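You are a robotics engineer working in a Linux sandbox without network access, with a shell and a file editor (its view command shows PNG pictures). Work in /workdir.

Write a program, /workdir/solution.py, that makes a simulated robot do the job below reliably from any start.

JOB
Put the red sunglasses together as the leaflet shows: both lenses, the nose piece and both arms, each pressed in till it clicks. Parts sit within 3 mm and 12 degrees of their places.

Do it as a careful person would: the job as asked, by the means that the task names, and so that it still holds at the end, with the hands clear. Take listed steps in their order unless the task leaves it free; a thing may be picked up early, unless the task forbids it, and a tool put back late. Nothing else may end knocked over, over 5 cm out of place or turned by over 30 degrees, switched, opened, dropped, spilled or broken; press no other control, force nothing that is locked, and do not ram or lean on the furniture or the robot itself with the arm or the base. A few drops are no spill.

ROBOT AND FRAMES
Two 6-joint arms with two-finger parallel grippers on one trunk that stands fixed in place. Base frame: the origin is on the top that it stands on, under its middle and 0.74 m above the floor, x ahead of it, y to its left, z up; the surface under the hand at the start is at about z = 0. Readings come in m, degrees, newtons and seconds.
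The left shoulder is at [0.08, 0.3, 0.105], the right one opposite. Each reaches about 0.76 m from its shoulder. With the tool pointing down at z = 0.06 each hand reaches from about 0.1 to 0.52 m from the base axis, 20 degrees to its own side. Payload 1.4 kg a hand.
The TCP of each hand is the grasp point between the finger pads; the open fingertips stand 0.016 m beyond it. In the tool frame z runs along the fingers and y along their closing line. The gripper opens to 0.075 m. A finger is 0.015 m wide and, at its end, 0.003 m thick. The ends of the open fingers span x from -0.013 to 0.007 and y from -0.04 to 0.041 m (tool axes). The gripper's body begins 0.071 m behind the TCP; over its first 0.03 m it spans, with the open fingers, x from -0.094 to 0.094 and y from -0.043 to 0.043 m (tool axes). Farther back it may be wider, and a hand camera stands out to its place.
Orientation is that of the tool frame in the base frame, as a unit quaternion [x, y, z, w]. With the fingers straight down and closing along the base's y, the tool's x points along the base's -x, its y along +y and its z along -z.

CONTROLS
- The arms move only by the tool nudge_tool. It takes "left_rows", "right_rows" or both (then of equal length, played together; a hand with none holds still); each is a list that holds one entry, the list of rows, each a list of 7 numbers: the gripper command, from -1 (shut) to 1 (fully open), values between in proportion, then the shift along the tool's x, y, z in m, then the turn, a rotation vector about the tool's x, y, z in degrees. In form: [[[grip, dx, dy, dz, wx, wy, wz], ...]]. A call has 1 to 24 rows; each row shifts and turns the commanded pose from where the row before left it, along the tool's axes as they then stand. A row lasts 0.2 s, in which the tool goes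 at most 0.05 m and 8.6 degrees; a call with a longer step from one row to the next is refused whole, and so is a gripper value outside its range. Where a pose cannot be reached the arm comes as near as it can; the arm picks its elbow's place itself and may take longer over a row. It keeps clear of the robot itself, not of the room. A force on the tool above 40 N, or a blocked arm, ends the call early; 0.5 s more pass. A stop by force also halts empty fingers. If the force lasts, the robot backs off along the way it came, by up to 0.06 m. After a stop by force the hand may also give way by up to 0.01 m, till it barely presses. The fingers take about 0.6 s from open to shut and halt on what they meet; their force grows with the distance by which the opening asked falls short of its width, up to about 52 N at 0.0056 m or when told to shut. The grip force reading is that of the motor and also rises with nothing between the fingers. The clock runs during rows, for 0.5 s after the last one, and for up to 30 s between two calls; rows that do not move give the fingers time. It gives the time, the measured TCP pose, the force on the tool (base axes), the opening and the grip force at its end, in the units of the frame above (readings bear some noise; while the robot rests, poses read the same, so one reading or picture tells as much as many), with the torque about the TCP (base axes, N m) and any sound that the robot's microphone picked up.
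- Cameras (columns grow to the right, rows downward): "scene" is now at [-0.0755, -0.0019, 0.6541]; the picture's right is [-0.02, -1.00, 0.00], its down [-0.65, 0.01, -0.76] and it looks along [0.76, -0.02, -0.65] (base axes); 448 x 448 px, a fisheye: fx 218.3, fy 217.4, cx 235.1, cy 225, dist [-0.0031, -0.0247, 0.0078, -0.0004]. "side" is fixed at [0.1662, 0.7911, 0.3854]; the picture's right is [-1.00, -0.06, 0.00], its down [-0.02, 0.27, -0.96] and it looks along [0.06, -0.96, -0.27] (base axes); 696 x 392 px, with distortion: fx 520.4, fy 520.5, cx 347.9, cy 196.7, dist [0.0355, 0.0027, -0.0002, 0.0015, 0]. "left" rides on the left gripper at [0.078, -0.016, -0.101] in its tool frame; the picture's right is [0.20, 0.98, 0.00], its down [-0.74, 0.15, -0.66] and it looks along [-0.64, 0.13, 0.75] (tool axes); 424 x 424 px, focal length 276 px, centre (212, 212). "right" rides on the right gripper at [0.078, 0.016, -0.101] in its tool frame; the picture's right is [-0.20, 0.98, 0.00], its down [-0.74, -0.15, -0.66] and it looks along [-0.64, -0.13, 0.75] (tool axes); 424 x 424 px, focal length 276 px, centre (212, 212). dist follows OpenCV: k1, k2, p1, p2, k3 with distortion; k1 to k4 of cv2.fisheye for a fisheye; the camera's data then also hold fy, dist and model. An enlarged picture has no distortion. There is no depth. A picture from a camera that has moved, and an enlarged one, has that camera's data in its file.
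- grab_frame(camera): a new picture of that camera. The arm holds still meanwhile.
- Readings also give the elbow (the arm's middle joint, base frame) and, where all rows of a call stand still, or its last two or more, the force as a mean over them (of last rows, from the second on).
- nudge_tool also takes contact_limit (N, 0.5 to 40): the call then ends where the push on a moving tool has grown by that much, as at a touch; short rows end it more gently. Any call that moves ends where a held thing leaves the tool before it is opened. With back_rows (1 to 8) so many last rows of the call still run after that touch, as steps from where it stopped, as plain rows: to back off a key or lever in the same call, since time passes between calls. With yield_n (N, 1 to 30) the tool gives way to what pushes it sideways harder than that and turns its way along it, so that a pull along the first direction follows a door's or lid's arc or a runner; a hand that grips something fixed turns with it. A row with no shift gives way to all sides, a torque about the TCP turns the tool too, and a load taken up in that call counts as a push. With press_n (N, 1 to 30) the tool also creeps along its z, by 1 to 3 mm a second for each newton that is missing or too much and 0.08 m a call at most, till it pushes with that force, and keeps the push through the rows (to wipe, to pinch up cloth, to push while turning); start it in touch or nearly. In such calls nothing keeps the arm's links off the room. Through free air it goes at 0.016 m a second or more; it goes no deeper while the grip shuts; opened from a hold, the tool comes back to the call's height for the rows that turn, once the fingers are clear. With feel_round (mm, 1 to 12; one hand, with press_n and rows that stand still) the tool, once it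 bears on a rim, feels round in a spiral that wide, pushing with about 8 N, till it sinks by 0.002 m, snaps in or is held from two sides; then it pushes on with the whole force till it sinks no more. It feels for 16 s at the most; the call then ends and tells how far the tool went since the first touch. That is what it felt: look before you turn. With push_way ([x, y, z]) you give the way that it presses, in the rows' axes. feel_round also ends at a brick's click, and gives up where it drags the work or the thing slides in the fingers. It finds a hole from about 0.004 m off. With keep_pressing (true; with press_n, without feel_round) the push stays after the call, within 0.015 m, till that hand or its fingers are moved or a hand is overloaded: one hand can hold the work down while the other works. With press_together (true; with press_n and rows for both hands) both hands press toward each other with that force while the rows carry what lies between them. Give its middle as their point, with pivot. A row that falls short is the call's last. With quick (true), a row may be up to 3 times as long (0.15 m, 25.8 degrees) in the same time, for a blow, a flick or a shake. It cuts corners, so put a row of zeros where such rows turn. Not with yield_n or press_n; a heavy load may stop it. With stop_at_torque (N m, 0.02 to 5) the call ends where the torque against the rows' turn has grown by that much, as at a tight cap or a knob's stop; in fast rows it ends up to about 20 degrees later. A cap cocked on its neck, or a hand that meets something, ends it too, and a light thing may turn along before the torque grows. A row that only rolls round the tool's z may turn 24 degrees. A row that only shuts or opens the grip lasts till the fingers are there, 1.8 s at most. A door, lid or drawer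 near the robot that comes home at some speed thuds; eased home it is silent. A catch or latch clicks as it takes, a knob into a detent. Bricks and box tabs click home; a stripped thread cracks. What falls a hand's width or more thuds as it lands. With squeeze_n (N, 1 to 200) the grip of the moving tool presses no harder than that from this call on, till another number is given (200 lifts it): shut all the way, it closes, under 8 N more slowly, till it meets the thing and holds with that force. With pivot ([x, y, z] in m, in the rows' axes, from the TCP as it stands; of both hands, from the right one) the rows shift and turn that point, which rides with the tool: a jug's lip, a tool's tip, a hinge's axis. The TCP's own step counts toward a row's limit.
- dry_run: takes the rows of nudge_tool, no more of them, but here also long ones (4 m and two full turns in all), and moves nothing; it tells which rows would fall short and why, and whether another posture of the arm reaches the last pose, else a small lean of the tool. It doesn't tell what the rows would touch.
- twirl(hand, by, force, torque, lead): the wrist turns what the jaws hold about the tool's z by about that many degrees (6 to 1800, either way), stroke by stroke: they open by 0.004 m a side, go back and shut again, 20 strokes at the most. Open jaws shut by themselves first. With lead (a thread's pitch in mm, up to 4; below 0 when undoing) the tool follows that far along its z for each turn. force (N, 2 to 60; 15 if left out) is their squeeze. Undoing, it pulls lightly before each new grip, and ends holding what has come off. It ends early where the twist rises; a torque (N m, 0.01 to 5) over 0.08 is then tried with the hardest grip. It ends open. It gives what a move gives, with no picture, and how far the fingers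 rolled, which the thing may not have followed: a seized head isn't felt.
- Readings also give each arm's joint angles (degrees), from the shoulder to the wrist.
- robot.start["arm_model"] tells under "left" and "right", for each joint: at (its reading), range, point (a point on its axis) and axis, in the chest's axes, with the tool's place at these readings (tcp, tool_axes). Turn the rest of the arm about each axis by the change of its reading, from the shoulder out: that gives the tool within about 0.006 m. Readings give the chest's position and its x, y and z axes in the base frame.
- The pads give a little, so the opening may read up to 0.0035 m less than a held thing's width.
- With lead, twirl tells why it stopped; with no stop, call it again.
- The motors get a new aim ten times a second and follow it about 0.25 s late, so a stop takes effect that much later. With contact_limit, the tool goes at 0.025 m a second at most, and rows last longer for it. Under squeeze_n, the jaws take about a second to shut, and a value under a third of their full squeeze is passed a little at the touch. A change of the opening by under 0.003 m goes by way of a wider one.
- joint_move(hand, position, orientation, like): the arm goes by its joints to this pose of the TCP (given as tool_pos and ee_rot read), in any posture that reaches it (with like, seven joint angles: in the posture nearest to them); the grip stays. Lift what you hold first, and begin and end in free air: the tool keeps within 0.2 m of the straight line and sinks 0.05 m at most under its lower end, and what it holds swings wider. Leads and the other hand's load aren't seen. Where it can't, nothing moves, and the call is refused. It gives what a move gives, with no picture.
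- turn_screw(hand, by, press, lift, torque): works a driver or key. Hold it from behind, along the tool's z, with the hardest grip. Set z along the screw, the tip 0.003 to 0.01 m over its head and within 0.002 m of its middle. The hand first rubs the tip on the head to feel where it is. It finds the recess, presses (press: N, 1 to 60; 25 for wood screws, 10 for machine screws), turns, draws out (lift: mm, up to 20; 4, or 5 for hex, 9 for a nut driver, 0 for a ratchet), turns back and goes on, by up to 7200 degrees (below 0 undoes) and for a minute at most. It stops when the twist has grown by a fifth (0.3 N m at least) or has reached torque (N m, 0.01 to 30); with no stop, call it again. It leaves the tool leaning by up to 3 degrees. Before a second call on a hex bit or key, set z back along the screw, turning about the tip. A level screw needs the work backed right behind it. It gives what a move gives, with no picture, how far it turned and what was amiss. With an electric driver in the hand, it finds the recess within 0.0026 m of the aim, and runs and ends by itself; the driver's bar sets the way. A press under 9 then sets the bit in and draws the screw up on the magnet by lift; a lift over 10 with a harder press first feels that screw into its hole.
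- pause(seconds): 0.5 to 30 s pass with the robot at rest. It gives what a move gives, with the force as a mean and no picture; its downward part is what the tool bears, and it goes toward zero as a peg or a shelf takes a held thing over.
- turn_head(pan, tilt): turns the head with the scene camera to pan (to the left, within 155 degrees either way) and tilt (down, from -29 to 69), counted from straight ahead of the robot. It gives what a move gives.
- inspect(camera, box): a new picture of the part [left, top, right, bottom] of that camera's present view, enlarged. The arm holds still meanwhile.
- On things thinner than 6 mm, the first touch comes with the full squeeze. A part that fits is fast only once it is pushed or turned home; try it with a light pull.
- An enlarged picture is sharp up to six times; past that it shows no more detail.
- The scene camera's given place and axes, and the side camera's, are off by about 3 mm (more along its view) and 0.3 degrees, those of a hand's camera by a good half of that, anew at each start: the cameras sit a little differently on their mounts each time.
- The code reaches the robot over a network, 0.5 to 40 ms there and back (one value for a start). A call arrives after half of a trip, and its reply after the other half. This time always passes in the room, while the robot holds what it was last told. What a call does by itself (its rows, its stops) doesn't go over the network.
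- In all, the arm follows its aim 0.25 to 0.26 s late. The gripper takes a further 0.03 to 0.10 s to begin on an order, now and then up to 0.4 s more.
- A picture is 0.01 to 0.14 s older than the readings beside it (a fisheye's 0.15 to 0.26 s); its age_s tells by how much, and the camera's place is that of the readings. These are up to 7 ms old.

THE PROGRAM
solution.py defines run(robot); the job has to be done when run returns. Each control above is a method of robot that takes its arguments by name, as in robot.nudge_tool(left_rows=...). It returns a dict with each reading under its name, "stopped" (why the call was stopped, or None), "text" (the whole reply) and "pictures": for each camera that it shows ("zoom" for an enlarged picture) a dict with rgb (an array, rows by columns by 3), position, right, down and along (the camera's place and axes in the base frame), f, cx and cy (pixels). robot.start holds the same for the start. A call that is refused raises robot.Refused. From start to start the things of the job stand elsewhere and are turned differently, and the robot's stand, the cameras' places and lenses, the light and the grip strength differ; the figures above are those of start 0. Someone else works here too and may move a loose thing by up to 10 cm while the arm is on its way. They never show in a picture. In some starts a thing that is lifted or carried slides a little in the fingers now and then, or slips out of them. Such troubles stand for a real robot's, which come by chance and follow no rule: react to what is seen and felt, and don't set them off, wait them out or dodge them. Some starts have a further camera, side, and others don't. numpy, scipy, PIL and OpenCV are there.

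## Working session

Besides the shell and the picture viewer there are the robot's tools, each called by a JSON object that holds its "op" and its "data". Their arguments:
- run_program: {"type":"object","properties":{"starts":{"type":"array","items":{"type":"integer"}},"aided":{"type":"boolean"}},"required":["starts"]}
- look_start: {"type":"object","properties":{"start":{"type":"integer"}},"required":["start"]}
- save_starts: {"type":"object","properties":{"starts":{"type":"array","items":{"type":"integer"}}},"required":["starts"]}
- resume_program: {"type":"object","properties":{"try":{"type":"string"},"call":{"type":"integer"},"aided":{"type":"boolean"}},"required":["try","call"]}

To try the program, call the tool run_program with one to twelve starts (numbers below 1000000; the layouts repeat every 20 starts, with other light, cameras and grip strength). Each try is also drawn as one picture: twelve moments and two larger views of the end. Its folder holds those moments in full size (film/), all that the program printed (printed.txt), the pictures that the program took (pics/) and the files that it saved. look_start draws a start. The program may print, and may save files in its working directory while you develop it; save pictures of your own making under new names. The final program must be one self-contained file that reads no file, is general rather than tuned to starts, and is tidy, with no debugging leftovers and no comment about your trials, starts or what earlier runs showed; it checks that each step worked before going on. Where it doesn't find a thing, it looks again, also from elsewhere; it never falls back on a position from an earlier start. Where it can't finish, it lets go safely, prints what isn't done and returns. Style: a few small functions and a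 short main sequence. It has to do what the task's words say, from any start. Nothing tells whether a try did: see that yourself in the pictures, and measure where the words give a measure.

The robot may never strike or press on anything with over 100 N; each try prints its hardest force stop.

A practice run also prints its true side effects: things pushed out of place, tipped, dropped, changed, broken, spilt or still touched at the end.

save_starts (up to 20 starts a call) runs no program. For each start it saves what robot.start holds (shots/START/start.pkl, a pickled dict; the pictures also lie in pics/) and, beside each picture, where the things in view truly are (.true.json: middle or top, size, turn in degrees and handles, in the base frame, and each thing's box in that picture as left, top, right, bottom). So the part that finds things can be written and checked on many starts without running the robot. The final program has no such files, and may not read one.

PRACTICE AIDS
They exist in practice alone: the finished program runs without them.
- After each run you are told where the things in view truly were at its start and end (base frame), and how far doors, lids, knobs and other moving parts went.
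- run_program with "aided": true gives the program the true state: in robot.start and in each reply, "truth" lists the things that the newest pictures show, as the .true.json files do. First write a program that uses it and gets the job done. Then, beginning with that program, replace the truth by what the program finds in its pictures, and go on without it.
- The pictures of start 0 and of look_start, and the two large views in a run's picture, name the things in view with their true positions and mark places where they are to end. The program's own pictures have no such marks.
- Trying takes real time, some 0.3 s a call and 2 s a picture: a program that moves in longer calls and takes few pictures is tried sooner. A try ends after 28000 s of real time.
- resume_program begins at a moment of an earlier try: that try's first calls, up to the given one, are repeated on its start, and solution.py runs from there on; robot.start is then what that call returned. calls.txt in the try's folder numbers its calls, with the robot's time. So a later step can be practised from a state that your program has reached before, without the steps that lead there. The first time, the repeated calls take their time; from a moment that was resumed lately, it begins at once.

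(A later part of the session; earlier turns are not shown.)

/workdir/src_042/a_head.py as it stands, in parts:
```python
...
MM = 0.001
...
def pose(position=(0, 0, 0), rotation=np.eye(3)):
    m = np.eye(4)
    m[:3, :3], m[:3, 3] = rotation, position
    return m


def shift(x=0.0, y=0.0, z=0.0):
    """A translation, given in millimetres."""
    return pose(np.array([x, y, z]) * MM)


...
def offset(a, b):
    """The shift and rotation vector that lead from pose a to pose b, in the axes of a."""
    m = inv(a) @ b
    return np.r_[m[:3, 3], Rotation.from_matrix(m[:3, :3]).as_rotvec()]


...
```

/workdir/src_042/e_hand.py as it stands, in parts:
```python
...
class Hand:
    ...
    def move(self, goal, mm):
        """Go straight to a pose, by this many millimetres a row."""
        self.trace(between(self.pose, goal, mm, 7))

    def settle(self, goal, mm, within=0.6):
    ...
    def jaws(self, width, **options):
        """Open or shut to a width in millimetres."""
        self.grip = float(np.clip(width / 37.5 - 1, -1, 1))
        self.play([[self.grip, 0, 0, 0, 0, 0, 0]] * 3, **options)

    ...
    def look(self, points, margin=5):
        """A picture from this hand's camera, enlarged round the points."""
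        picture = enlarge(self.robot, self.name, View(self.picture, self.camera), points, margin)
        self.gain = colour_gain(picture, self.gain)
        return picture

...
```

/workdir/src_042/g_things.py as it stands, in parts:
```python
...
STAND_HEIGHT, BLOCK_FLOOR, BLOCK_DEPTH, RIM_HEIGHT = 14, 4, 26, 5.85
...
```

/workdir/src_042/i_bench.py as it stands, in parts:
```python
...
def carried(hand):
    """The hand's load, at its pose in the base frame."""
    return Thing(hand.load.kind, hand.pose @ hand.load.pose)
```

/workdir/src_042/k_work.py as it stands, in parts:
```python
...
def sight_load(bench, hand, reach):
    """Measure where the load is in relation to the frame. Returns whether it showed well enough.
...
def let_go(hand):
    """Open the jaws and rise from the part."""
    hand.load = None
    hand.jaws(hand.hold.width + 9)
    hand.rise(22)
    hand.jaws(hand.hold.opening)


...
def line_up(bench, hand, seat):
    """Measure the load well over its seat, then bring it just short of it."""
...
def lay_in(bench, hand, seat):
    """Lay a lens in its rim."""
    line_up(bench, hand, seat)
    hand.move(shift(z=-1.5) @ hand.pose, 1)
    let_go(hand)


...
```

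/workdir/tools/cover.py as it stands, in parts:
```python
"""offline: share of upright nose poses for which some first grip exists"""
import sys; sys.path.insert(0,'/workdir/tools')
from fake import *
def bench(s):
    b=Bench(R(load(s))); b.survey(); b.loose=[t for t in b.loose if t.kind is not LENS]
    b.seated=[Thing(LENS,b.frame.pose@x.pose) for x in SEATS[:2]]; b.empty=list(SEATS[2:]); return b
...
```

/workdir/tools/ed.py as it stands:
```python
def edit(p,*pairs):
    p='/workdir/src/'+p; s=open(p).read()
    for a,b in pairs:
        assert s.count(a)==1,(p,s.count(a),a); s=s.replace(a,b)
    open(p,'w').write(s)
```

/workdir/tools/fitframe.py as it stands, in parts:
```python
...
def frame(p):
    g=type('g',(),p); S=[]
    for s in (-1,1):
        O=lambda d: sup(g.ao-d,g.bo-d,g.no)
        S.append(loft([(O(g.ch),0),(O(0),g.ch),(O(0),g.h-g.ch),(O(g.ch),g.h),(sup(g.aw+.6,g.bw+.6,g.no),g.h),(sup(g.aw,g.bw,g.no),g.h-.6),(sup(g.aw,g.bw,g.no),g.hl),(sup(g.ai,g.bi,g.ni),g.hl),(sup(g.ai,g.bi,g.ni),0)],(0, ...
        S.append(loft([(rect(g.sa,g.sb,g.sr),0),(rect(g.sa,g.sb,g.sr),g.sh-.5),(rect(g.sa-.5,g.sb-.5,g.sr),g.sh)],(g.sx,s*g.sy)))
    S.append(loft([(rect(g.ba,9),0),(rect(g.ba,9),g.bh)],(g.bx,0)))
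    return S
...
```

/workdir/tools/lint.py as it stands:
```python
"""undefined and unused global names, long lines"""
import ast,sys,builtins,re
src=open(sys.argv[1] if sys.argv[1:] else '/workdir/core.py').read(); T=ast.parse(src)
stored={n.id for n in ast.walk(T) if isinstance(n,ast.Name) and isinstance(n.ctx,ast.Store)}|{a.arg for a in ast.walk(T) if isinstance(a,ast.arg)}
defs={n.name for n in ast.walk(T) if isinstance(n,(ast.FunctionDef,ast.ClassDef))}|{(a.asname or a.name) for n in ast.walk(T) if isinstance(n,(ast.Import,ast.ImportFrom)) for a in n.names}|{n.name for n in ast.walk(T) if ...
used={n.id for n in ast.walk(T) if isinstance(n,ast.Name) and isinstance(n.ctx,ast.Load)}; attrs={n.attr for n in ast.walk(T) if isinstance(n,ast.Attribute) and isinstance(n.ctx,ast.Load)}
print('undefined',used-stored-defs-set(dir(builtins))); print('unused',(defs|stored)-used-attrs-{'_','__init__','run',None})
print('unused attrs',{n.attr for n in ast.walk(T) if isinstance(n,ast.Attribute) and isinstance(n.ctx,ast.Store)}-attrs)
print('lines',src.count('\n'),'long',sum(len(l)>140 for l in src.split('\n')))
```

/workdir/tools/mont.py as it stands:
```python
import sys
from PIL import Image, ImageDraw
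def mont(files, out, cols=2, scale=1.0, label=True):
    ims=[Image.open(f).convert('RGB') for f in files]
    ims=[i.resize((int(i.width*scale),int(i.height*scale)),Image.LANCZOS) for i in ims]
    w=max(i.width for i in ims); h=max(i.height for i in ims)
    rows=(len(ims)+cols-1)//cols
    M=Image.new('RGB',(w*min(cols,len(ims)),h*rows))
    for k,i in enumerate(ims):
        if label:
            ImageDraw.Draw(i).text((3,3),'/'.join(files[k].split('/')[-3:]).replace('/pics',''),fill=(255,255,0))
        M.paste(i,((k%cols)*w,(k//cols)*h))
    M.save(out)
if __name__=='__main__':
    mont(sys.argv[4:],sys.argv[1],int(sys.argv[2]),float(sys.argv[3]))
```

View /workdir/view/a.png

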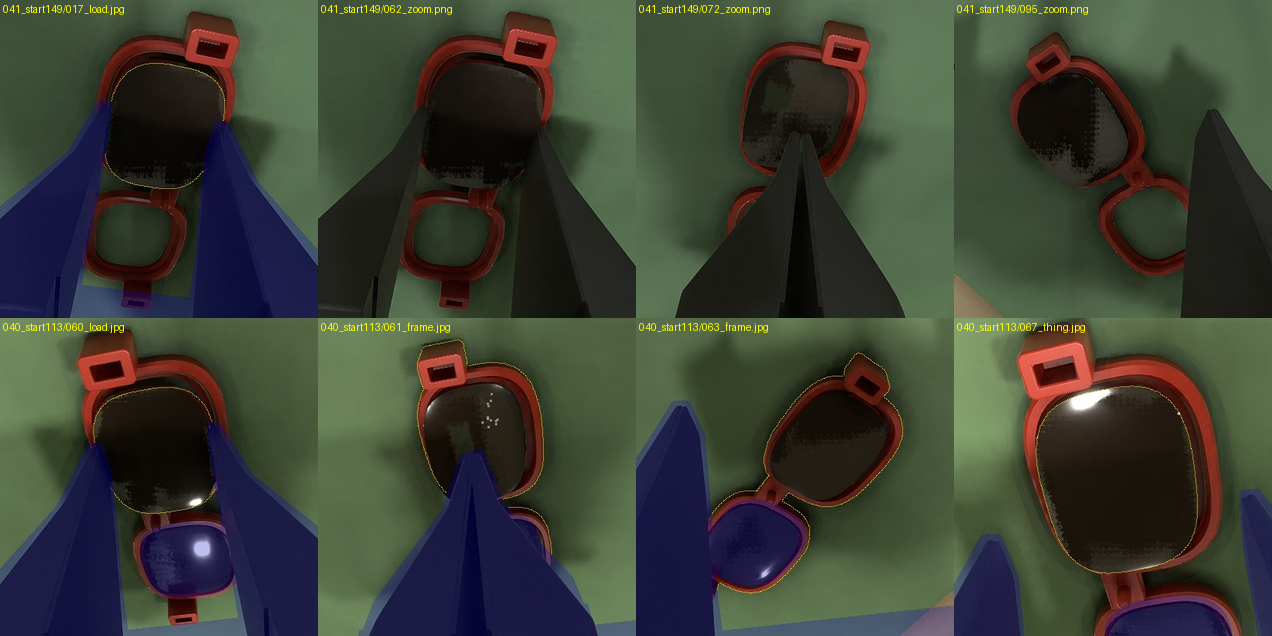

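```bash
cd /workdir && cat > /tmp/e2.py <<'EOF'
import sys; sys.path.insert(0,'/workdir/tools')
from ed import edit
edit('k_work.py',
('''    """Lay a lens in its rim."""
    line_up(bench, hand, seat)
    hand.move(shift(z=-1.5) @ hand.pose, 1)
    let_go(hand)
''','''    """Lay a lens in its rim. Should an edge land on the rim, the jaws nudge it in as they close up again."""
    line_up(bench, hand, seat)
    over = offset(bench.frame.pose @ seat.pose, carried(hand).pose)[2] / MM - seat.entry
    hand.move(shift(z=-np.clip(over, 0, 3)) @ hand.pose, 1)
    hand.load = None
    for spare in (4.5, 1):
        hand.jaws(hand.hold.width + spare)
    let_go(hand)
'''))
EOF
python3 /tmp/e2.py && sh tools/build.sh && python3 tools/lint.py && cat > solution.py <<'EOF'
import sys; sys.path.insert(0,'/workdir')
import dev, core
from dev import *
def lay(bench,hand,seat):
    core.line_up(bench,hand,seat)
    over=offset(bench.frame.pose@seat.pose,carried(hand).pose)[2]/MM-seat.entry
    d=3.2*(1 if (bench.frame.pose[1,3]*1e5)%2>1 else -1)
    start=hand.pose
    hand.settle(shift(x=d)@start,2)
    core.sight_load(bench,hand,4)
    hand.load=None; hand.jaws(hand.hold.width+14)
    a=hand.look(bench.frame.points)['rgb']
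    hand.settle(start,2)
    hand.move(shift(z=-np.clip(over,0,3))@hand.pose,1)
    hand.jaws(hand.hold.width+1); print('OFF',d,'over',round(over,2),'width',round(hand.width,1))
    b=hand.look(bench.frame.points)['rgb']
    core.let_go(hand)
    c=hand.look(bench.frame.points)['rgb']
    cv2.imwrite(f'c_{seat.name[0]}.png',np.hstack([a,b,c])[...,::-1])
core.lay_in=lay
f=core.fit_part
def fp(b,s):
    f(b,s)
    if s.name=='right lens': b.empty.clear()
core.fit_part=fp
run=quiet
EOF
python3 -c "import solution"
```

```text
undefined set()
unused set()
unused attrs set()
lines 1504 long 0
```

{"op": "run_program", "data": {"starts": [149,157,113,152,160], "aided": false}}

```text
start 149: the program ran to its end; ended at 160 s after 137 calls; force stops 0; side effects: none; picture: runs/043_start149/film.png
truly, at the start (base frame, m): dark lens middle [0.194, 0.17, 0.024], turned -90.0 degrees; sunglasses arm middle [0.297, 0.162, 0.08], turned -90.0 degrees; dark lens middle [0.194, -0.13, 0.024], turned -90.0 degrees; sunglasses arm middle [0.297, -0.118, 0.08], turned -90.0 degrees; nose piece middle [0.346, 0.186, 0.015], turned -154.0 degrees; leaflet middle [0.58, -0.068, 0.133], turned -89.0 degrees; green work board middle [0.284, 0.02, 0.019], turned -90.0 degrees; sunglasses frame middle [0.224, 0.02, 0.016], turned -90.0 degrees
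truly, at the end (base frame, m): dark lens middle [0.22, 0.055, 0.012], turned -86.0 degrees; sunglasses arm middle [0.297, 0.162, 0.08], turned -90.0 degrees; dark lens middle [0.222, -0.014, 0.012], turned -89.0 degrees; sunglasses arm middle [0.297, -0.118, 0.08], turned -90.0 degrees; nose piece middle [0.346, 0.186, 0.015], turned -154.0 degrees; leaflet middle [0.58, -0.068, 0.133], turned -89.0 degrees; green work board middle [0.284, 0.02, 0.019], turned -90.0 degrees; sunglasses frame middle [0.221, 0.021, 0.016], turned -88.0 degrees
calls 137 t 159.7 cpu 14

start 157: the program ran to its end; ended at 150 s after 130 calls; force stops 0; side effects: none; picture: runs/043_start157/film.png
truly, at the start (base frame, m): dark lens middle [0.244, 0.07, 0.024], turned -90.0 degrees; sunglasses arm middle [0.347, 0.062, 0.08], turned -90.0 degrees; dark lens middle [0.244, -0.23, 0.024], turned -90.0 degrees; sunglasses arm middle [0.347, -0.218, 0.08], turned -90.0 degrees; nose piece middle [0.084, -0.041, 0.007], turned -3.0 degrees; green work board middle [0.334, -0.08, 0.019], turned -90.0 degrees; sunglasses frame middle [0.274, -0.08, 0.016], turned -90.0 degrees; leaflet middle [0.625, -0.084, 0.133], turned -92.0 degrees; folded grey t-shirt middle [0.15, 0.598, 0.029], turned -89.0 degrees; folded grey t-shirt middle [0.157, 0.601, 0.009], turned -91.0 degrees
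truly, at the end (base frame, m): dark lens middle [0.273, -0.045, 0.012], turned -89.0 degrees; sunglasses arm middle [0.347, 0.062, 0.08], turned -90.0 degrees; dark lens middle [0.273, -0.114, 0.012], turned 90.0 degrees; sunglasses arm middle [0.347, -0.218, 0.08], turned -90.0 degrees; nose piece middle [0.084, -0.041, 0.007], turned -3.0 degrees; green work board middle [0.334, -0.08, 0.019], turned -90.0 degrees; sunglasses frame middle [0.273, -0.08, 0.016], turned -90.0 degrees; leaflet middle [0.625, -0.084, 0.133], turned -92.0 degrees; folded grey t-shirt middle [0.15, 0.598, 0.029], turned -89.0 degrees; folded grey t-shirt middle [0.157, 0.601, 0.009], turned -91.0 degrees
calls 130 t 149.7 cpu 12

start 113: the program ran to its end; ended at 297 s after 257 calls; force stops 0; side effects: none; picture: runs/043_start113/film.png
truly, at the start (base frame, m): dark lens middle [0.244, 0.12, 0.024], turned -90.0 degrees; sunglasses arm middle [0.347, 0.112, 0.08], turned -90.0 degrees; dark lens middle [0.244, -0.18, 0.024], turned -90.0 degrees; sunglasses arm middle [0.347, -0.168, 0.08], turned -90.0 degrees; nose piece middle [0.283, 0.208, 0.015], turned -69.0 degrees; green work board middle [0.334, -0.03, 0.019], turned -90.0 degrees; sunglasses frame middle [0.274, -0.03, 0.016], turned -90.0 degrees; leaflet middle [0.626, -0.067, 0.133], turned -91.0 degrees; folded grey t-shirt middle [0.15, 0.648, 0.029], turned -89.0 degrees
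truly, at the end (base frame, m): dark lens middle [0.275, 0.005, 0.012], turned -92.0 degrees; sunglasses arm middle [0.347, 0.111, 0.08], turned -90.0 degrees; dark lens middle [0.273, -0.064, 0.012], turned -92.0 degrees; sunglasses arm middle [0.347, -0.169, 0.08], turned -90.0 degrees; nose piece middle [0.283, 0.208, 0.015], turned -69.0 degrees; green work board middle [0.334, -0.03, 0.019], turned -90.0 degrees; leaflet middle [0.626, -0.067, 0.133], turned -91.0 degrees; sunglasses frame middle [0.274, -0.029, 0.016], turned -92.0 degrees
Setback: the right lens does not go in.
Setback: the lens was not caught.
calls 257 t 297.0 cpu 34

start 152: the program ran to its end; ended at 153 s after 138 calls; force stops 0; side effects: none; picture: runs/043_start152/film.png
truly, at the start (base frame, m): dark lens middle [0.244, 0.07, 0.024], turned -90.0 degrees; sunglasses arm middle [0.347, 0.062, 0.08], turned -90.0 degrees; dark lens middle [0.244, -0.23, 0.024], turned -90.0 degrees; sunglasses arm middle [0.347, -0.218, 0.08], turned -90.0 degrees; nose piece middle [0.448, -0.239, 0.015], turned -12.0 degrees; green work board middle [0.334, -0.08, 0.019], turned -90.0 degrees; sunglasses frame middle [0.274, -0.08, 0.016], turned -90.0 degrees; leaflet middle [0.629, -0.041, 0.133], turned -89.0 degrees; folded grey t-shirt middle [0.15, 0.598, 0.029], turned -89.0 degrees; folded grey t-shirt middle [0.157, 0.601, 0.009], turned -91.0 degrees
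truly, at the end (base frame, m): dark lens middle [0.274, -0.046, 0.012], turned -91.0 degrees; sunglasses arm middle [0.347, 0.062, 0.08], turned -90.0 degrees; dark lens middle [0.273, -0.115, 0.012], turned -90.0 degrees; sunglasses arm middle [0.347, -0.218, 0.08], turned -90.0 degrees; nose piece middle [0.448, -0.239, 0.015], turned -12.0 degrees; green work board middle [0.334, -0.08, 0.019], turned -90.0 degrees; sunglasses frame middle [0.273, -0.08, 0.016], turned -91.0 degrees; leaflet middle [0.629, -0.041, 0.133], turned -89.0 degrees; folded grey t-shirt middle [0.15, 0.598, 0.029], turned -89.0 degrees; folded grey t-shirt middle [0.157, 0.601, 0.009], turned -91.0 degrees
calls 138 t 153.2 cpu 13

start 160: the program ran to its end; ended at 158 s after 138 calls; force stops 0; side effects: none; picture: runs/043_start160/film.png
truly, at the start (base frame, m): dark lens middle [0.194, 0.07, 0.024], turned -90.0 degrees; sunglasses arm middle [0.297, 0.062, 0.08], turned -90.0 degrees; dark lens middle [0.194, -0.23, 0.024], turned -90.0 degrees; sunglasses arm middle [0.297, -0.218, 0.08], turned -90.0 degrees; nose piece middle [0.322, -0.156, 0.015], turned -29.0 degrees; green work board middle [0.284, -0.08, 0.019], turned -90.0 degrees; sunglasses frame middle [0.224, -0.08, 0.016], turned -90.0 degrees; leaflet middle [0.58, -0.054, 0.133], turned -90.0 degrees; folded grey t-shirt middle [0.1, 0.598, 0.029], turned -89.0 degrees; folded grey t-shirt middle [0.107, 0.601, 0.009], turned -91.0 degrees
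truly, at the end (base frame, m): dark lens middle [0.224, -0.046, 0.012], turned -89.0 degrees; sunglasses arm middle [0.297, 0.062, 0.08], turned -90.0 degrees; dark lens middle [0.224, -0.115, 0.012], turned -90.0 degrees; sunglasses arm middle [0.297, -0.218, 0.08], turned -90.0 degrees; nose piece middle [0.322, -0.156, 0.015], turned -29.0 degrees; green work board middle [0.284, -0.08, 0.019], turned -90.0 degrees; leaflet middle [0.58, -0.054, 0.133], turned -90.0 degrees; sunglasses frame middle [0.224, -0.08, 0.016], turned -90.0 degrees
calls 138 t 157.8 cpu 13
```

```bash
cd /workdir/runs && grep -hE "OFF|clicks|Setback" 043_start*/log.txt | cut -c1-90; python3 /workdir/tools/mont.py /workdir/view/a.png 2 0.5 043_start149/c_l.png 043_start149/c_r.png 043_start157/c_l.png 043_start157/c_r.png 043_start152/c_l.png 043_start152/c_r.png 043_start160/c_l.png 043_start160/c_r.png
```

```text
OFF 3.2 over 1.41 width 39.0
[76 t86] clicks 5 True heard: snap F [1.2, -1.9, 8.9] [275.    9.2  27.4] [-179.8   -0.1  
OFF 3.2 over 0.26 width 40.2
[132 t145] clicks 5 False  F [-0.3, -0.3, 6.8] [276.3 -59.2  28.9] [-179.7    0.3  -90.4]
[133 t147] clicks 8 False  F [1.2, 2.1, 9.9] [276.7 -59.7  28.5] [-179.7    0.3  -90.4]
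[134 t149] clicks 12 False  F [0.6, 2.8, 14.2] [276.3 -59.8  27.8] [-179.6    0.3  -90.4]
Setback: the right lens does not go in.
Setback: the lens was not caught.
OFF 3.2 over 1.67 width 39.2
[252 t287] clicks 5 True heard: snap F [1.0, -1.8, 4.6] [274.8 -58.6  27.7] [-180.    -0. 
OFF 3.2 over 2.05 width 39.3
[71 t82] clicks 5 True heard: snap F [-0.8, 1.0, 6.3] [218.5  50.8  28.4] [179.9   0.   90
OFF 3.2 over 2.22 width 47.3
[132 t150] clicks 5 True heard: snap F [0.2, 2.6, 7.8] [218.8 -18.2  28.6] [-180.    -0.3 
OFF -3.2 over 1.01 width 39.8
[75 t82] clicks 5 True heard: snap F [3.3, -4.8, 8.8] [267.8 -43.9  27.9] [-180.    -0.4  
OFF -3.2 over 1.48 width 40.1
[133 t145] clicks 5 True heard: snap F [0.2, 0.2, 6.3] [ 267.7 -112.2   28.4] [179.7  -0. 
OFF -3.2 over 0.06 width 39.8
[70 t78] clicks 5 True heard: snap F [4.0, -5.4, 7.5] [271.6 -39.5  28.3] [179.7   0.1  89
OFF -3.2 over 2.4 width 39.6
[125 t141] clicks 5 True heard: snap F [2.6, 1.7, 7.2] [ 272.6 -107.9   28.3] [-180.    -0
OFF 3.2 over 1.6 width 40.2
[75 t85] clicks 5 True heard: snap F [1.1, -3.6, 6.7] [223.2 -49.7  28.8] [179.9   0.1  90
OFF 3.2 over 1.97 width 40.0
[133 t149] clicks 5 True heard: snap F [3.0, 3.5, 7.6] [ 221.9 -118.2   28.7] [179.5  -0.2
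```

View /workdir/view/a.png

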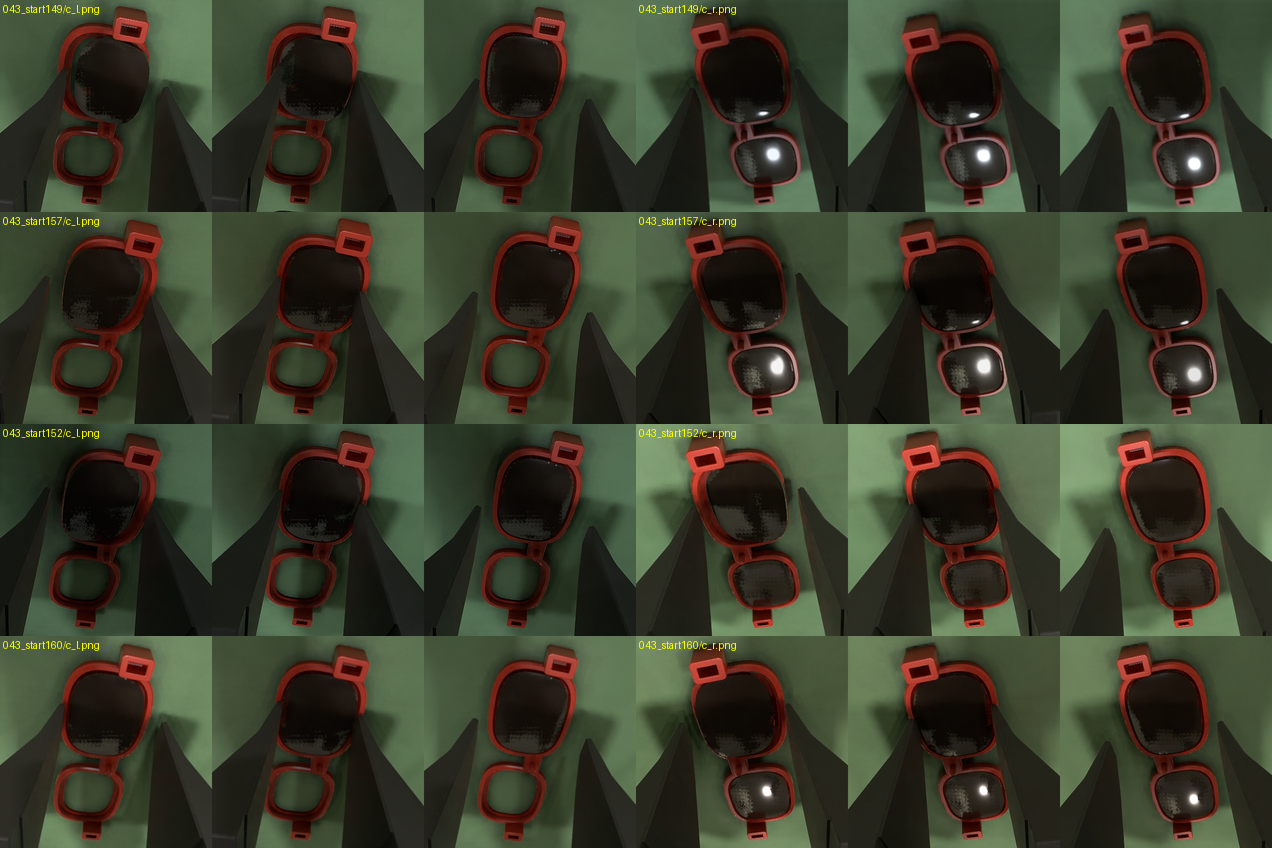

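```bash
cd /workdir && cat > /tmp/tips.py <<'EOF'
import glob,re,numpy as np
rows=[]
for f in sorted(glob.glob('runs/03[6-9]*/log.txt')+glob.glob('runs/04*/log.txt')):
    seat=None; last=None
    for l in open(f):
        if 'fit_part' in l: seat=l.split('fit_part')[1].strip(); last=None
        if 'sight_load' in l and 'lens' in (seat or ''):
            v=[np.array(x.split(),float) for x in re.findall(r'\[([-\d\.e\s]+)\]',l.split('sight_load')[1])]; last=(v[0][2],v[2][2])
        if 'clicks 5' in l and last and 'lens' in seat:
            rows.append((*last,'True' in l,f)); last=None
a=np.array([r[:3] for r in rows],float)
print(len(a),'err z',a[:,0].mean(),a[:,0].std(),'held z',np.percentile(a[:,1],[2,10,50,90,98]))
tips=a[:,0]+1.8-a[:,1]-5.85
print('tips over rim at line-up',np.percentile(tips,[2,10,25,50,75,90,98]))
for r,t in zip(rows,tips):
    if not r[2] or '043_start149' in r[3]: print(r,round(t,2))
EOF
python3 /tmp/tips.py
```

```text
100 err z 6.011800000000001 0.7002219362459305 held z [-1.8136 -0.982   0.115   1.053   2.6802]
tips over rim at line-up [-0.6602  0.502   1.2825  1.885   2.535   3.341   4.1224]
(np.float64(7.24), np.float64(4.03), False, 'runs/040_start113/log.txt') -0.84
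(np.float64(6.05), np.float64(-0.98), False, 'runs/041_start130/log.txt') 2.98
(np.float64(7.09), np.float64(1.05), False, 'runs/041_start149/log.txt') 1.99
(np.float64(4.07), np.float64(0.69), False, 'runs/043_start113/log.txt') -0.67
(np.float64(5.51), np.float64(1.91), True, 'runs/043_start149/log.txt') -0.45
(np.float64(6.57), np.float64(3.18), True, 'runs/043_start149/log.txt') -0.66
```

```bash
cd /workdir && cat > /tmp/e3.py <<'EOF'
import sys; sys.path.insert(0,'/workdir/tools')
from ed import edit
edit('k_work.py',
('''    over = offset(bench.frame.pose @ seat.pose, carried(hand).pose)[2] / MM - seat.entry
    hand.move(shift(z=-np.clip(over, 0, 3)) @ hand.pose, 1)
''','''    tips_over_rim = offset(bench.frame.pose, hand.pose @ shift(z=16))[2] / MM - RIM_HEIGHT
    hand.move(shift(z=0.4 - tips_over_rim) @ hand.pose, 1)
'''))
EOF
python3 /tmp/e3.py && sh tools/build.sh && python3 tools/lint.py && cp tools/wrapper.py solution.py && python3 -c "import solution"
```

```text
undefined set()
unused set()
unused attrs set()
lines 1504 long 0
```

{"op": "run_program", "data": {"starts": [163,164,165,166,167,168,169,170,171,172,173,174], "aided": false}}

```text
start 163: the program ran to its end; ended at 330 s after 270 calls; force stops 0; side effects: none; picture: runs/044_start163/film.png
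truly, at the start (base frame, m): dark lens middle [0.244, 0.22, 0.024], turned -90.0 degrees; sunglasses arm middle [0.347, 0.212, 0.08], turned -90.0 degrees; dark lens middle [0.244, -0.08, 0.024], turned -90.0 degrees; sunglasses arm middle [0.347, -0.068, 0.08], turned -90.0 degrees; nose piece middle [0.064, 0.056, 0.007], turned -128.0 degrees; green work board middle [0.334, 0.07, 0.019], turned -90.0 degrees; sunglasses frame middle [0.274, 0.07, 0.016], turned -90.0 degrees; leaflet middle [0.635, 0.065, 0.133], turned -89.0 degrees; blue tier middle [0.306, 0.238, -0.235], turned -90.0 degrees; tower knob middle [0.261, -0.21, -0.242], turned -90.0 degrees; blue lens blister middle [0.186, 0.289, -0.225], turned 0.0 degrees; blue lens blister middle [0.186, 0.341, -0.225], turned 0.0 degrees; blue lens blister middle [0.186, 0.237, -0.225], turned 0.0 degrees; purple lens blister middle [0.186, -0.201, -0.225], turned 180.0 degrees; purple tier middle [0.306, -0.098, -0.235], turned -90.0 degrees; blue lens blister middle [0.186, 0.185, -0.225], turned 0.0 degrees
truly, at the end (base frame, m): dark lens middle [0.273, 0.104, 0.012], turned -89.0 degrees; sunglasses arm middle [0.273, 0.139, 0.081], turned -89.0 degrees; dark lens middle [0.274, 0.036, 0.012], turned -89.0 degrees; sunglasses arm middle [0.275, 0.002, 0.081], turned -89.0 degrees; nose piece middle [0.274, 0.07, 0.021], turned -89.0 degrees; green work board middle [0.334, 0.07, 0.019], turned -90.0 degrees; sunglasses frame middle [0.273, 0.07, 0.016], turned -89.0 degrees; leaflet middle [0.635, 0.065, 0.133], turned -89.0 degrees; blue tier middle [0.306, 0.238, -0.235], turned -90.0 degrees; tower knob middle [0.261, -0.21, -0.242], turned -90.0 degrees; blue lens blister middle [0.186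, 0.289, -0.225], turned 0.0 degrees; blue lens blister middle [0.186, 0.341, -0.225], turned 0.0 degrees; blue lens blister middle [0.186, 0.237, -0.225], turned 0.0 degrees; purple tier middle [0.306, -0.098, -0.235], turned -90.0 degrees; purple lens blister middle [0.186, -0.201, -0.225], turned 180.0 degrees; blue lens blister middle [0.186, 0.185, -0.225], turned 0.0 degrees
calls 270 t 329.6 cpu 39

start 164: the program ran to its end; ended at 305 s after 256 calls; force stops 0; side effects: none; picture: runs/044_start164/film.png
truly, at the start (base frame, m): dark lens middle [0.244, 0.22, 0.024], turned -90.0 degrees; sunglasses arm middle [0.347, 0.212, 0.08], turned -90.0 degrees; dark lens middle [0.244, -0.08, 0.024], turned -90.0 degrees; sunglasses arm middle [0.347, -0.068, 0.08], turned -90.0 degrees; nose piece middle [0.39, -0.159, 0.015], turned -42.0 degrees; green work board middle [0.334, 0.07, 0.019], turned -90.0 degrees; sunglasses frame middle [0.274, 0.07, 0.016], turned -90.0 degrees; leaflet middle [0.631, 0.044, 0.133], turned -88.0 degrees
truly, at the end (base frame, m): dark lens middle [0.272, 0.105, 0.012], turned -89.0 degrees; sunglasses arm middle [0.272, 0.139, 0.081], turned -89.0 degrees; dark lens middle [0.274, 0.036, 0.012], turned -89.0 degrees; sunglasses arm middle [0.275, 0.002, 0.081], turned -89.0 degrees; nose piece middle [0.274, 0.07, 0.021], turned -89.0 degrees; green work board middle [0.334, 0.07, 0.019], turned -90.0 degrees; sunglasses frame middle [0.273, 0.07, 0.016], turned -89.0 degrees; leaflet middle [0.631, 0.044, 0.133], turned -88.0 degrees
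calls 256 t 304.9 cpu 26

start 165: the program ran to its end; ended at 319 s after 271 calls; force stops 0; side effects: none; picture: runs/044_start165/film.png
truly, at the start (base frame, m): dark lens middle [0.244, 0.17, 0.024], turned -90.0 degrees; sunglasses arm middle [0.347, 0.162, 0.08], turned -90.0 degrees; dark lens middle [0.244, -0.13, 0.024], turned -90.0 degrees; sunglasses arm middle [0.347, -0.118, 0.08], turned -90.0 degrees; nose piece middle [0.414, 0.052, 0.015], turned 126.0 degrees; leaflet middle [0.627, 0.129, 0.133], turned -92.0 degrees; green work board middle [0.334, 0.02, 0.019], turned -90.0 degrees; sunglasses frame middle [0.274, 0.02, 0.016], turned -90.0 degrees
truly, at the end (base frame, m): dark lens middle [0.274, 0.054, 0.012], turned -89.0 degrees; sunglasses arm middle [0.274, 0.088, 0.081], turned -89.0 degrees; dark lens middle [0.274, -0.015, 0.012], turned -91.0 degrees; sunglasses arm middle [0.275, -0.049, 0.081], turned -89.0 degrees; nose piece middle [0.275, 0.02, 0.021], turned -89.0 degrees; leaflet middle [0.627, 0.129, 0.133], turned -92.0 degrees; green work board middle [0.334, 0.02, 0.019], turned -90.0 degrees; sunglasses frame middle [0.274, 0.02, 0.016], turned -90.0 degrees
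calls 271 t 318.8 cpu 28

start 166: the program ran to its end; ended at 329 s after 290 calls; force stops 0; side effects: none; picture: runs/044_start166/film.png
truly, at the start (base frame, m): dark lens middle [0.244, 0.12, 0.024], turned -90.0 degrees; sunglasses arm middle [0.347, 0.112, 0.08], turned -90.0 degrees; dark lens middle [0.244, -0.18, 0.024], turned -90.0 degrees; sunglasses arm middle [0.347, -0.168, 0.08], turned -90.0 degrees; nose piece middle [0.417, 0.093, 0.015], turned 151.0 degrees; green work board middle [0.334, -0.03, 0.019], turned -90.0 degrees; sunglasses frame middle [0.274, -0.03, 0.016], turned -90.0 degrees; leaflet middle [0.628, -0.026, 0.133], turned -87.0 degrees; folded grey t-shirt middle [0.15, 0.648, 0.029], turned -89.0 degrees
truly, at the end (base frame, m): dark lens middle [0.271, 0.005, 0.012], turned -90.0 degrees; sunglasses arm middle [0.272, 0.039, 0.081], turned -92.0 degrees; dark lens middle [0.271, -0.064, 0.012], turned -90.0 degrees; sunglasses arm middle [0.271, -0.098, 0.081], turned -89.0 degrees; nose piece middle [0.272, -0.03, 0.021], turned -89.0 degrees; green work board middle [0.334, -0.03, 0.019], turned -90.0 degrees; sunglasses frame middle [0.271, -0.03, 0.016], turned -90.0 degrees; leaflet middle [0.628, -0.026, 0.133], turned -87.0 degrees
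calls 290 t 328.7 cpu 30

start 167: the program ran to its end; ended at 297 s after 250 calls; force stops 0; side effects: none; picture: runs/044_start167/film.png
truly, at the start (base frame, m): dark lens middle [0.244, 0.17, 0.024], turned -90.0 degrees; sunglasses arm middle [0.347, 0.162, 0.08], turned -90.0 degrees; dark lens middle [0.244, -0.13, 0.024], turned -90.0 degrees; sunglasses arm middle [0.347, -0.118, 0.08], turned -90.0 degrees; nose piece middle [0.396, -0.176, 0.015], turned -179.0 degrees; green work board middle [0.334, 0.02, 0.019], turned -90.0 degrees; sunglasses frame middle [0.274, 0.02, 0.016], turned -90.0 degrees; leaflet middle [0.617, -0.024, 0.133], turned -89.0 degrees
truly, at the end (base frame, m): dark lens middle [0.273, 0.054, 0.012], turned -89.0 degrees; sunglasses arm middle [0.273, 0.088, 0.081], turned -89.0 degrees; dark lens middle [0.274, -0.015, 0.012], turned -89.0 degrees; sunglasses arm middle [0.276, -0.049, 0.081], turned -89.0 degrees; nose piece middle [0.275, 0.02, 0.021], turned -89.0 degrees; green work board middle [0.334, 0.02, 0.019], turned -90.0 degrees; sunglasses frame middle [0.274, 0.019, 0.016], turned -89.0 degrees; leaflet middle [0.617, -0.024, 0.133], turned -89.0 degrees
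calls 250 t 296.7 cpu 25

start 168: the program ran to its end; ended at 336 s after 273 calls; force stops 0; side effects: none; picture: runs/044_start168/film.png
truly, at the start (base frame, m): dark lens middle [0.194, 0.12, 0.024], turned -90.0 degrees; sunglasses arm middle [0.297, 0.112, 0.08], turned -90.0 degrees; dark lens middle [0.194, -0.18, 0.024], turned -90.0 degrees; sunglasses arm middle [0.297, -0.168, 0.08], turned -90.0 degrees; nose piece middle [0.14, 0.156, 0.015], turned 101.0 degrees; leaflet middle [0.571, 0.095, 0.133], turned -89.0 degrees; green work board middle [0.284, -0.03, 0.019], turned -90.0 degrees; sunglasses frame middle [0.224, -0.03, 0.016], turned -90.0 degrees
truly, at the end (base frame, m): dark lens middle [0.222, 0.007, 0.012], turned -90.0 degrees; sunglasses arm middle [0.223, 0.041, 0.081], turned -89.0 degrees; dark lens middle [0.223, -0.062, 0.012], turned -90.0 degrees; sunglasses arm middle [0.223, -0.096, 0.081], turned -90.0 degrees; nose piece middle [0.223, -0.027, 0.021], turned -91.0 degrees; leaflet middle [0.571, 0.095, 0.133], turned -89.0 degrees; green work board middle [0.284, -0.03, 0.019], turned -90.0 degrees; sunglasses frame middle [0.223, -0.027, 0.016], turned -90.0 degrees
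Setback: the nose piece is not where it was.
calls 273 t 335.5 cpu 35

start 169: the program ran to its end; ended at 311 s after 255 calls; force stops 0; side effects: none; picture: runs/044_start169/film.png
truly, at the start (base frame, m): dark lens middle [0.194, 0.17, 0.024], turned -90.0 degrees; sunglasses arm middle [0.297, 0.162, 0.08], turned -90.0 degrees; dark lens middle [0.194, -0.13, 0.024], turned -90.0 degrees; sunglasses arm middle [0.297, -0.118, 0.08], turned -90.0 degrees; nose piece middle [0.346, 0.186, 0.015], turned -154.0 degrees; leaflet middle [0.58, -0.068, 0.133], turned -89.0 degrees; green work board middle [0.284, 0.02, 0.019], turned -90.0 degrees; sunglasses frame middle [0.224, 0.02, 0.016], turned -90.0 degrees
truly, at the end (base frame, m): dark lens middle [0.223, 0.054, 0.012], turned -91.0 degrees; sunglasses arm middle [0.224, 0.088, 0.081], turned -91.0 degrees; dark lens middle [0.222, -0.015, 0.012], turned -91.0 degrees; sunglasses arm middle [0.222, -0.049, 0.081], turned -91.0 degrees; nose piece middle [0.223, 0.019, 0.021], turned -91.0 degrees; leaflet middle [0.58, -0.068, 0.133], turned -89.0 degrees; green work board middle [0.284, 0.02, 0.019], turned -90.0 degrees; sunglasses frame middle [0.222, 0.019, 0.016], turned -91.0 degrees
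calls 255 t 311.0 cpu 32

start 170: the program ran to its end; ended at 348 s after 293 calls; force stops 0; side effects: none; picture: runs/044_start170/film.png
truly, at the start (base frame, m): dark lens middle [0.244, 0.17, 0.024], turned -90.0 degrees; sunglasses arm middle [0.347, 0.162, 0.08], turned -90.0 degrees; dark lens middle [0.244, -0.13, 0.024], turned -90.0 degrees; sunglasses arm middle [0.347, -0.118, 0.08], turned -90.0 degrees; nose piece middle [0.296, -0.153, 0.015], turned 92.0 degrees; green work board middle [0.334, 0.02, 0.019], turned -90.0 degrees; sunglasses frame middle [0.274, 0.02, 0.016], turned -90.0 degrees; leaflet middle [0.627, 0.05, 0.133], turned -91.0 degrees
truly, at the end (base frame, m): dark lens middle [0.273, 0.054, 0.012], turned -89.0 degrees; sunglasses arm middle [0.273, 0.088, 0.081], turned -89.0 degrees; dark lens middle [0.274, -0.015, 0.012], turned -89.0 degrees; sunglasses arm middle [0.275, -0.049, 0.081], turned -89.0 degrees; nose piece middle [0.274, 0.019, 0.021], turned -89.0 degrees; green work board middle [0.334, 0.02, 0.019], turned -90.0 degrees; leaflet middle [0.627, 0.05, 0.133], turned -91.0 degrees; sunglasses frame middle [0.273, 0.019, 0.016], turned -89.0 degrees
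calls 293 t 348.5 cpu 34

start 171: the program ran to its end; ended at 345 s after 276 calls; force stops 0; side effects: none; picture: runs/044_start171/film.png
truly, at the start (base frame, m): dark lens middle [0.244, 0.12, 0.024], turned -90.0 degrees; sunglasses arm middle [0.347, 0.112, 0.08], turned -90.0 degrees; dark lens middle [0.244, -0.18, 0.024], turned -90.0 degrees; sunglasses arm middle [0.347, -0.168, 0.08], turned -90.0 degrees; nose piece middle [0.156, -0.057, 0.01], turned 167.0 degrees; green work board middle [0.334, -0.03, 0.019], turned -90.0 degrees; sunglasses frame middle [0.274, -0.03, 0.016], turned -90.0 degrees; leaflet middle [0.617, 0.028, 0.133], turned -90.0 degrees; folded grey t-shirt middle [0.15, 0.648, 0.029], turned -89.0 degrees
truly, at the end (base frame, m): dark lens middle [0.272, 0.004, 0.012], turned -90.0 degrees; sunglasses arm middle [0.273, 0.038, 0.081], turned -90.0 degrees; dark lens middle [0.273, -0.065, 0.012], turned 91.0 degrees; sunglasses arm middle [0.274, -0.099, 0.081], turned -88.0 degrees; nose piece middle [0.274, -0.03, 0.021], turned -90.0 degrees; green work board middle [0.334, -0.03, 0.019], turned -90.0 degrees; sunglasses frame middle [0.273, -0.03, 0.016], turned -89.0 degrees; leaflet middle [0.617, 0.028, 0.133], turned -90.0 degrees
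calls 276 t 344.8 cpu 45

start 172: the program ran to its end; ended at 289 s after 248 calls; force stops 0; side effects: none; picture: runs/044_start172/film.png
truly, at the start (base frame, m): dark lens middle [0.244, 0.07, 0.024], turned -90.0 degrees; sunglasses arm middle [0.347, 0.062, 0.08], turned -90.0 degrees; dark lens middle [0.244, -0.23, 0.024], turned -90.0 degrees; sunglasses arm middle [0.347, -0.218, 0.08], turned -90.0 degrees; nose piece middle [0.448, -0.239, 0.015], turned -12.0 degrees; green work board middle [0.334, -0.08, 0.019], turned -90.0 degrees; sunglasses frame middle [0.274, -0.08, 0.016], turned -90.0 degrees; leaflet middle [0.629, -0.041, 0.133], turned -89.0 degrees; folded grey t-shirt middle [0.15, 0.598, 0.029], turned -89.0 degrees; folded grey t-shirt middle [0.157, 0.601, 0.009], turned -91.0 degrees
truly, at the end (base frame, m): dark lens middle [0.273, -0.046, 0.012], turned -90.0 degrees; sunglasses arm middle [0.274, -0.012, 0.081], turned -89.0 degrees; dark lens middle [0.273, -0.115, 0.012], turned -90.0 degrees; sunglasses arm middle [0.273, -0.149, 0.081], turned -90.0 degrees; nose piece middle [0.274, -0.081, 0.021], turned -91.0 degrees; green work board middle [0.334, -0.08, 0.019], turned -90.0 degrees; sunglasses frame middle [0.273, -0.081, 0.016], turned -90.0 degrees; leaflet middle [0.629, -0.041, 0.133], turned -89.0 degrees; folded grey t-shirt middle [0.15, 0.598, 0.029], turned -89.0 degrees; folded grey t-shirt middle [0.157, 0.601, 0.009], turned -91.0 degrees
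calls 248 t 288.8 cpu 25

start 173: the program ran to its end; ended at 326 s after 288 calls; force stops 0; side effects: none; picture: runs/044_start173/film.png
truly, at the start (base frame, m): dark lens middle [0.244, 0.12, 0.024], turned -90.0 degrees; sunglasses arm middle [0.347, 0.112, 0.08], turned -90.0 degrees; dark lens middle [0.244, -0.18, 0.024], turned -90.0 degrees; sunglasses arm middle [0.347, -0.168, 0.08], turned -90.0 degrees; nose piece middle [0.283, 0.208, 0.015], turned -69.0 degrees; green work board middle [0.334, -0.03, 0.019], turned -90.0 degrees; sunglasses frame middle [0.274, -0.03, 0.016], turned -90.0 degrees; leaflet middle [0.626, -0.067, 0.133], turned -91.0 degrees; folded grey t-shirt middle [0.15, 0.648, 0.029], turned -89.0 degrees
truly, at the end (base frame, m): dark lens middle [0.276, 0.003, 0.012], turned -90.0 degrees; sunglasses arm middle [0.277, 0.037, 0.081], turned -90.0 degrees; dark lens middle [0.275, -0.066, 0.012], turned -91.0 degrees; sunglasses arm middle [0.275, -0.1, 0.081], turned -90.0 degrees; nose piece middle [0.276, -0.031, 0.021], turned -91.0 degrees; green work board middle [0.334, -0.03, 0.019], turned -90.0 degrees; leaflet middle [0.626, -0.067, 0.133], turned -91.0 degrees; sunglasses frame middle [0.276, -0.031, 0.016], turned -91.0 degrees
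Setback: the nose piece is not where it was.
calls 288 t 325.7 cpu 30

start 174: the program ran to its end; ended at 340 s after 303 calls; force stops 0; side effects: none; picture: runs/044_start174/film.png
truly, at the start (base frame, m): dark lens middle [0.244, 0.12, 0.024], turned -90.0 degrees; sunglasses arm middle [0.347, 0.112, 0.08], turned -90.0 degrees; dark lens middle [0.244, -0.18, 0.024], turned -90.0 degrees; sunglasses arm middle [0.347, -0.168, 0.08], turned -90.0 degrees; nose piece middle [0.188, 0.181, 0.015], turned 145.0 degrees; green work board middle [0.334, -0.03, 0.019], turned -90.0 degrees; sunglasses frame middle [0.274, -0.03, 0.016], turned -90.0 degrees; leaflet middle [0.622, -0.048, 0.133], turned -92.0 degrees; folded grey t-shirt middle [0.15, 0.648, 0.029], turned -89.0 degrees
truly, at the end (base frame, m): dark lens middle [0.272, 0.004, 0.012], turned -90.0 degrees; sunglasses arm middle [0.273, 0.038, 0.081], turned -90.0 degrees; dark lens middle [0.273, -0.065, 0.012], turned 91.0 degrees; sunglasses arm middle [0.273, -0.099, 0.081], turned -90.0 degrees; nose piece middle [0.273, -0.03, 0.021], turned -89.0 degrees; green work board middle [0.334, -0.03, 0.019], turned -90.0 degrees; sunglasses frame middle [0.272, -0.03, 0.016], turned -90.0 degrees; leaflet middle [0.622, -0.048, 0.133], turned -92.0 degrees
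calls 303 t 340.4 cpu 31
```

```bash
cd /workdir && grep -E "survey|plan .* 22\.|plan .* 2[12]\.[0-9]\]" runs/044_start171/log.txt runs/044_start174/log.txt runs/044_start172/log.txt | cut -c1-260; grep -c "clicks 5 False" runs/044_start*/log.txt | tr '\n' ' '; grep -h "clicks" runs/044_start*/log.txt | awk '{print $4,$5}' | sort | uniq -c
```

```text
runs/044_start171/log.txt:[8] survey frame [278. -30.   8.] -0; arm [ 358. -171.   12.] -1; arm [359. 111.  12.] 0; lens [ 247. -180.   22.] 180; lens [247. 120.  22.] -0 hints [('nose piece', array([161., -58.,   7.])), ('nose piece', array([  34., -261.,    
runs/044_start171/log.txt:[22 t30] plan left grip 1 skew 0 at [246.9 120.1  22. ] [-0.   0.1 -0.4] stop False
runs/044_start171/log.txt:[59 t77] plan right grip 0 skew 0 at [ 246.6 -179.9   22. ] [  0.   -0.  179.8] stop False
runs/044_start174/log.txt:[8] survey frame [275. -30.   8.] -0; arm [355. 111.  12.] 1; arm [ 355. -170.   12.] -0; lens [ 244. -180.   22.] 180; lens [243. 119.  22.] -0; nose piece [184. 175.   8.] -126 hints []
runs/044_start174/log.txt:[23 t27] plan left grip 1 skew 0 at [243.2 119.3  22. ] [-0.  0. -0.] stop False
runs/044_start174/log.txt:[71 t81] plan right grip 0 skew 0 at [ 243.6 -179.5   22. ] [  0.   -0.1 179.8] stop False
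runs/044_start172/log.txt:[8] survey frame [272. -74.   8.] 0; arm [352.  66.  12.] 1; arm [ 352. -213.   12.] -1; lens [241.  75.  22.] -1; lens [ 242. -222.   22.] 1; nose piece [ 447. -224.    8.] 83 hints []
runs/044_start172/log.txt:[19 t27] plan left grip 1 skew 0 at [241.   75.2  22. ] [-0.   0.1 -1.2] stop False
runs/044_start172/log.txt:[66 t80] plan right grip 0 skew 0 at [ 241.6 -222.    22. ] [0.1 0.1 1.4] stop False
runs/044_start163/log.txt:0 runs/044_start164/log.txt:0 runs/044_start165/log.txt:0 runs/044_start166/log.txt:0 runs/044_start167/log.txt:0 runs/044_start168/log.txt:0 runs/044_start169/log.txt:0 runs/044_start170/log.txt:0 runs/044_start171/log.txt:0 runs/044_start172/log.txt:0 runs/044_start173/log.txt:0 runs/044_start174/log.txt:1       1 5 False
     60 5 True
```

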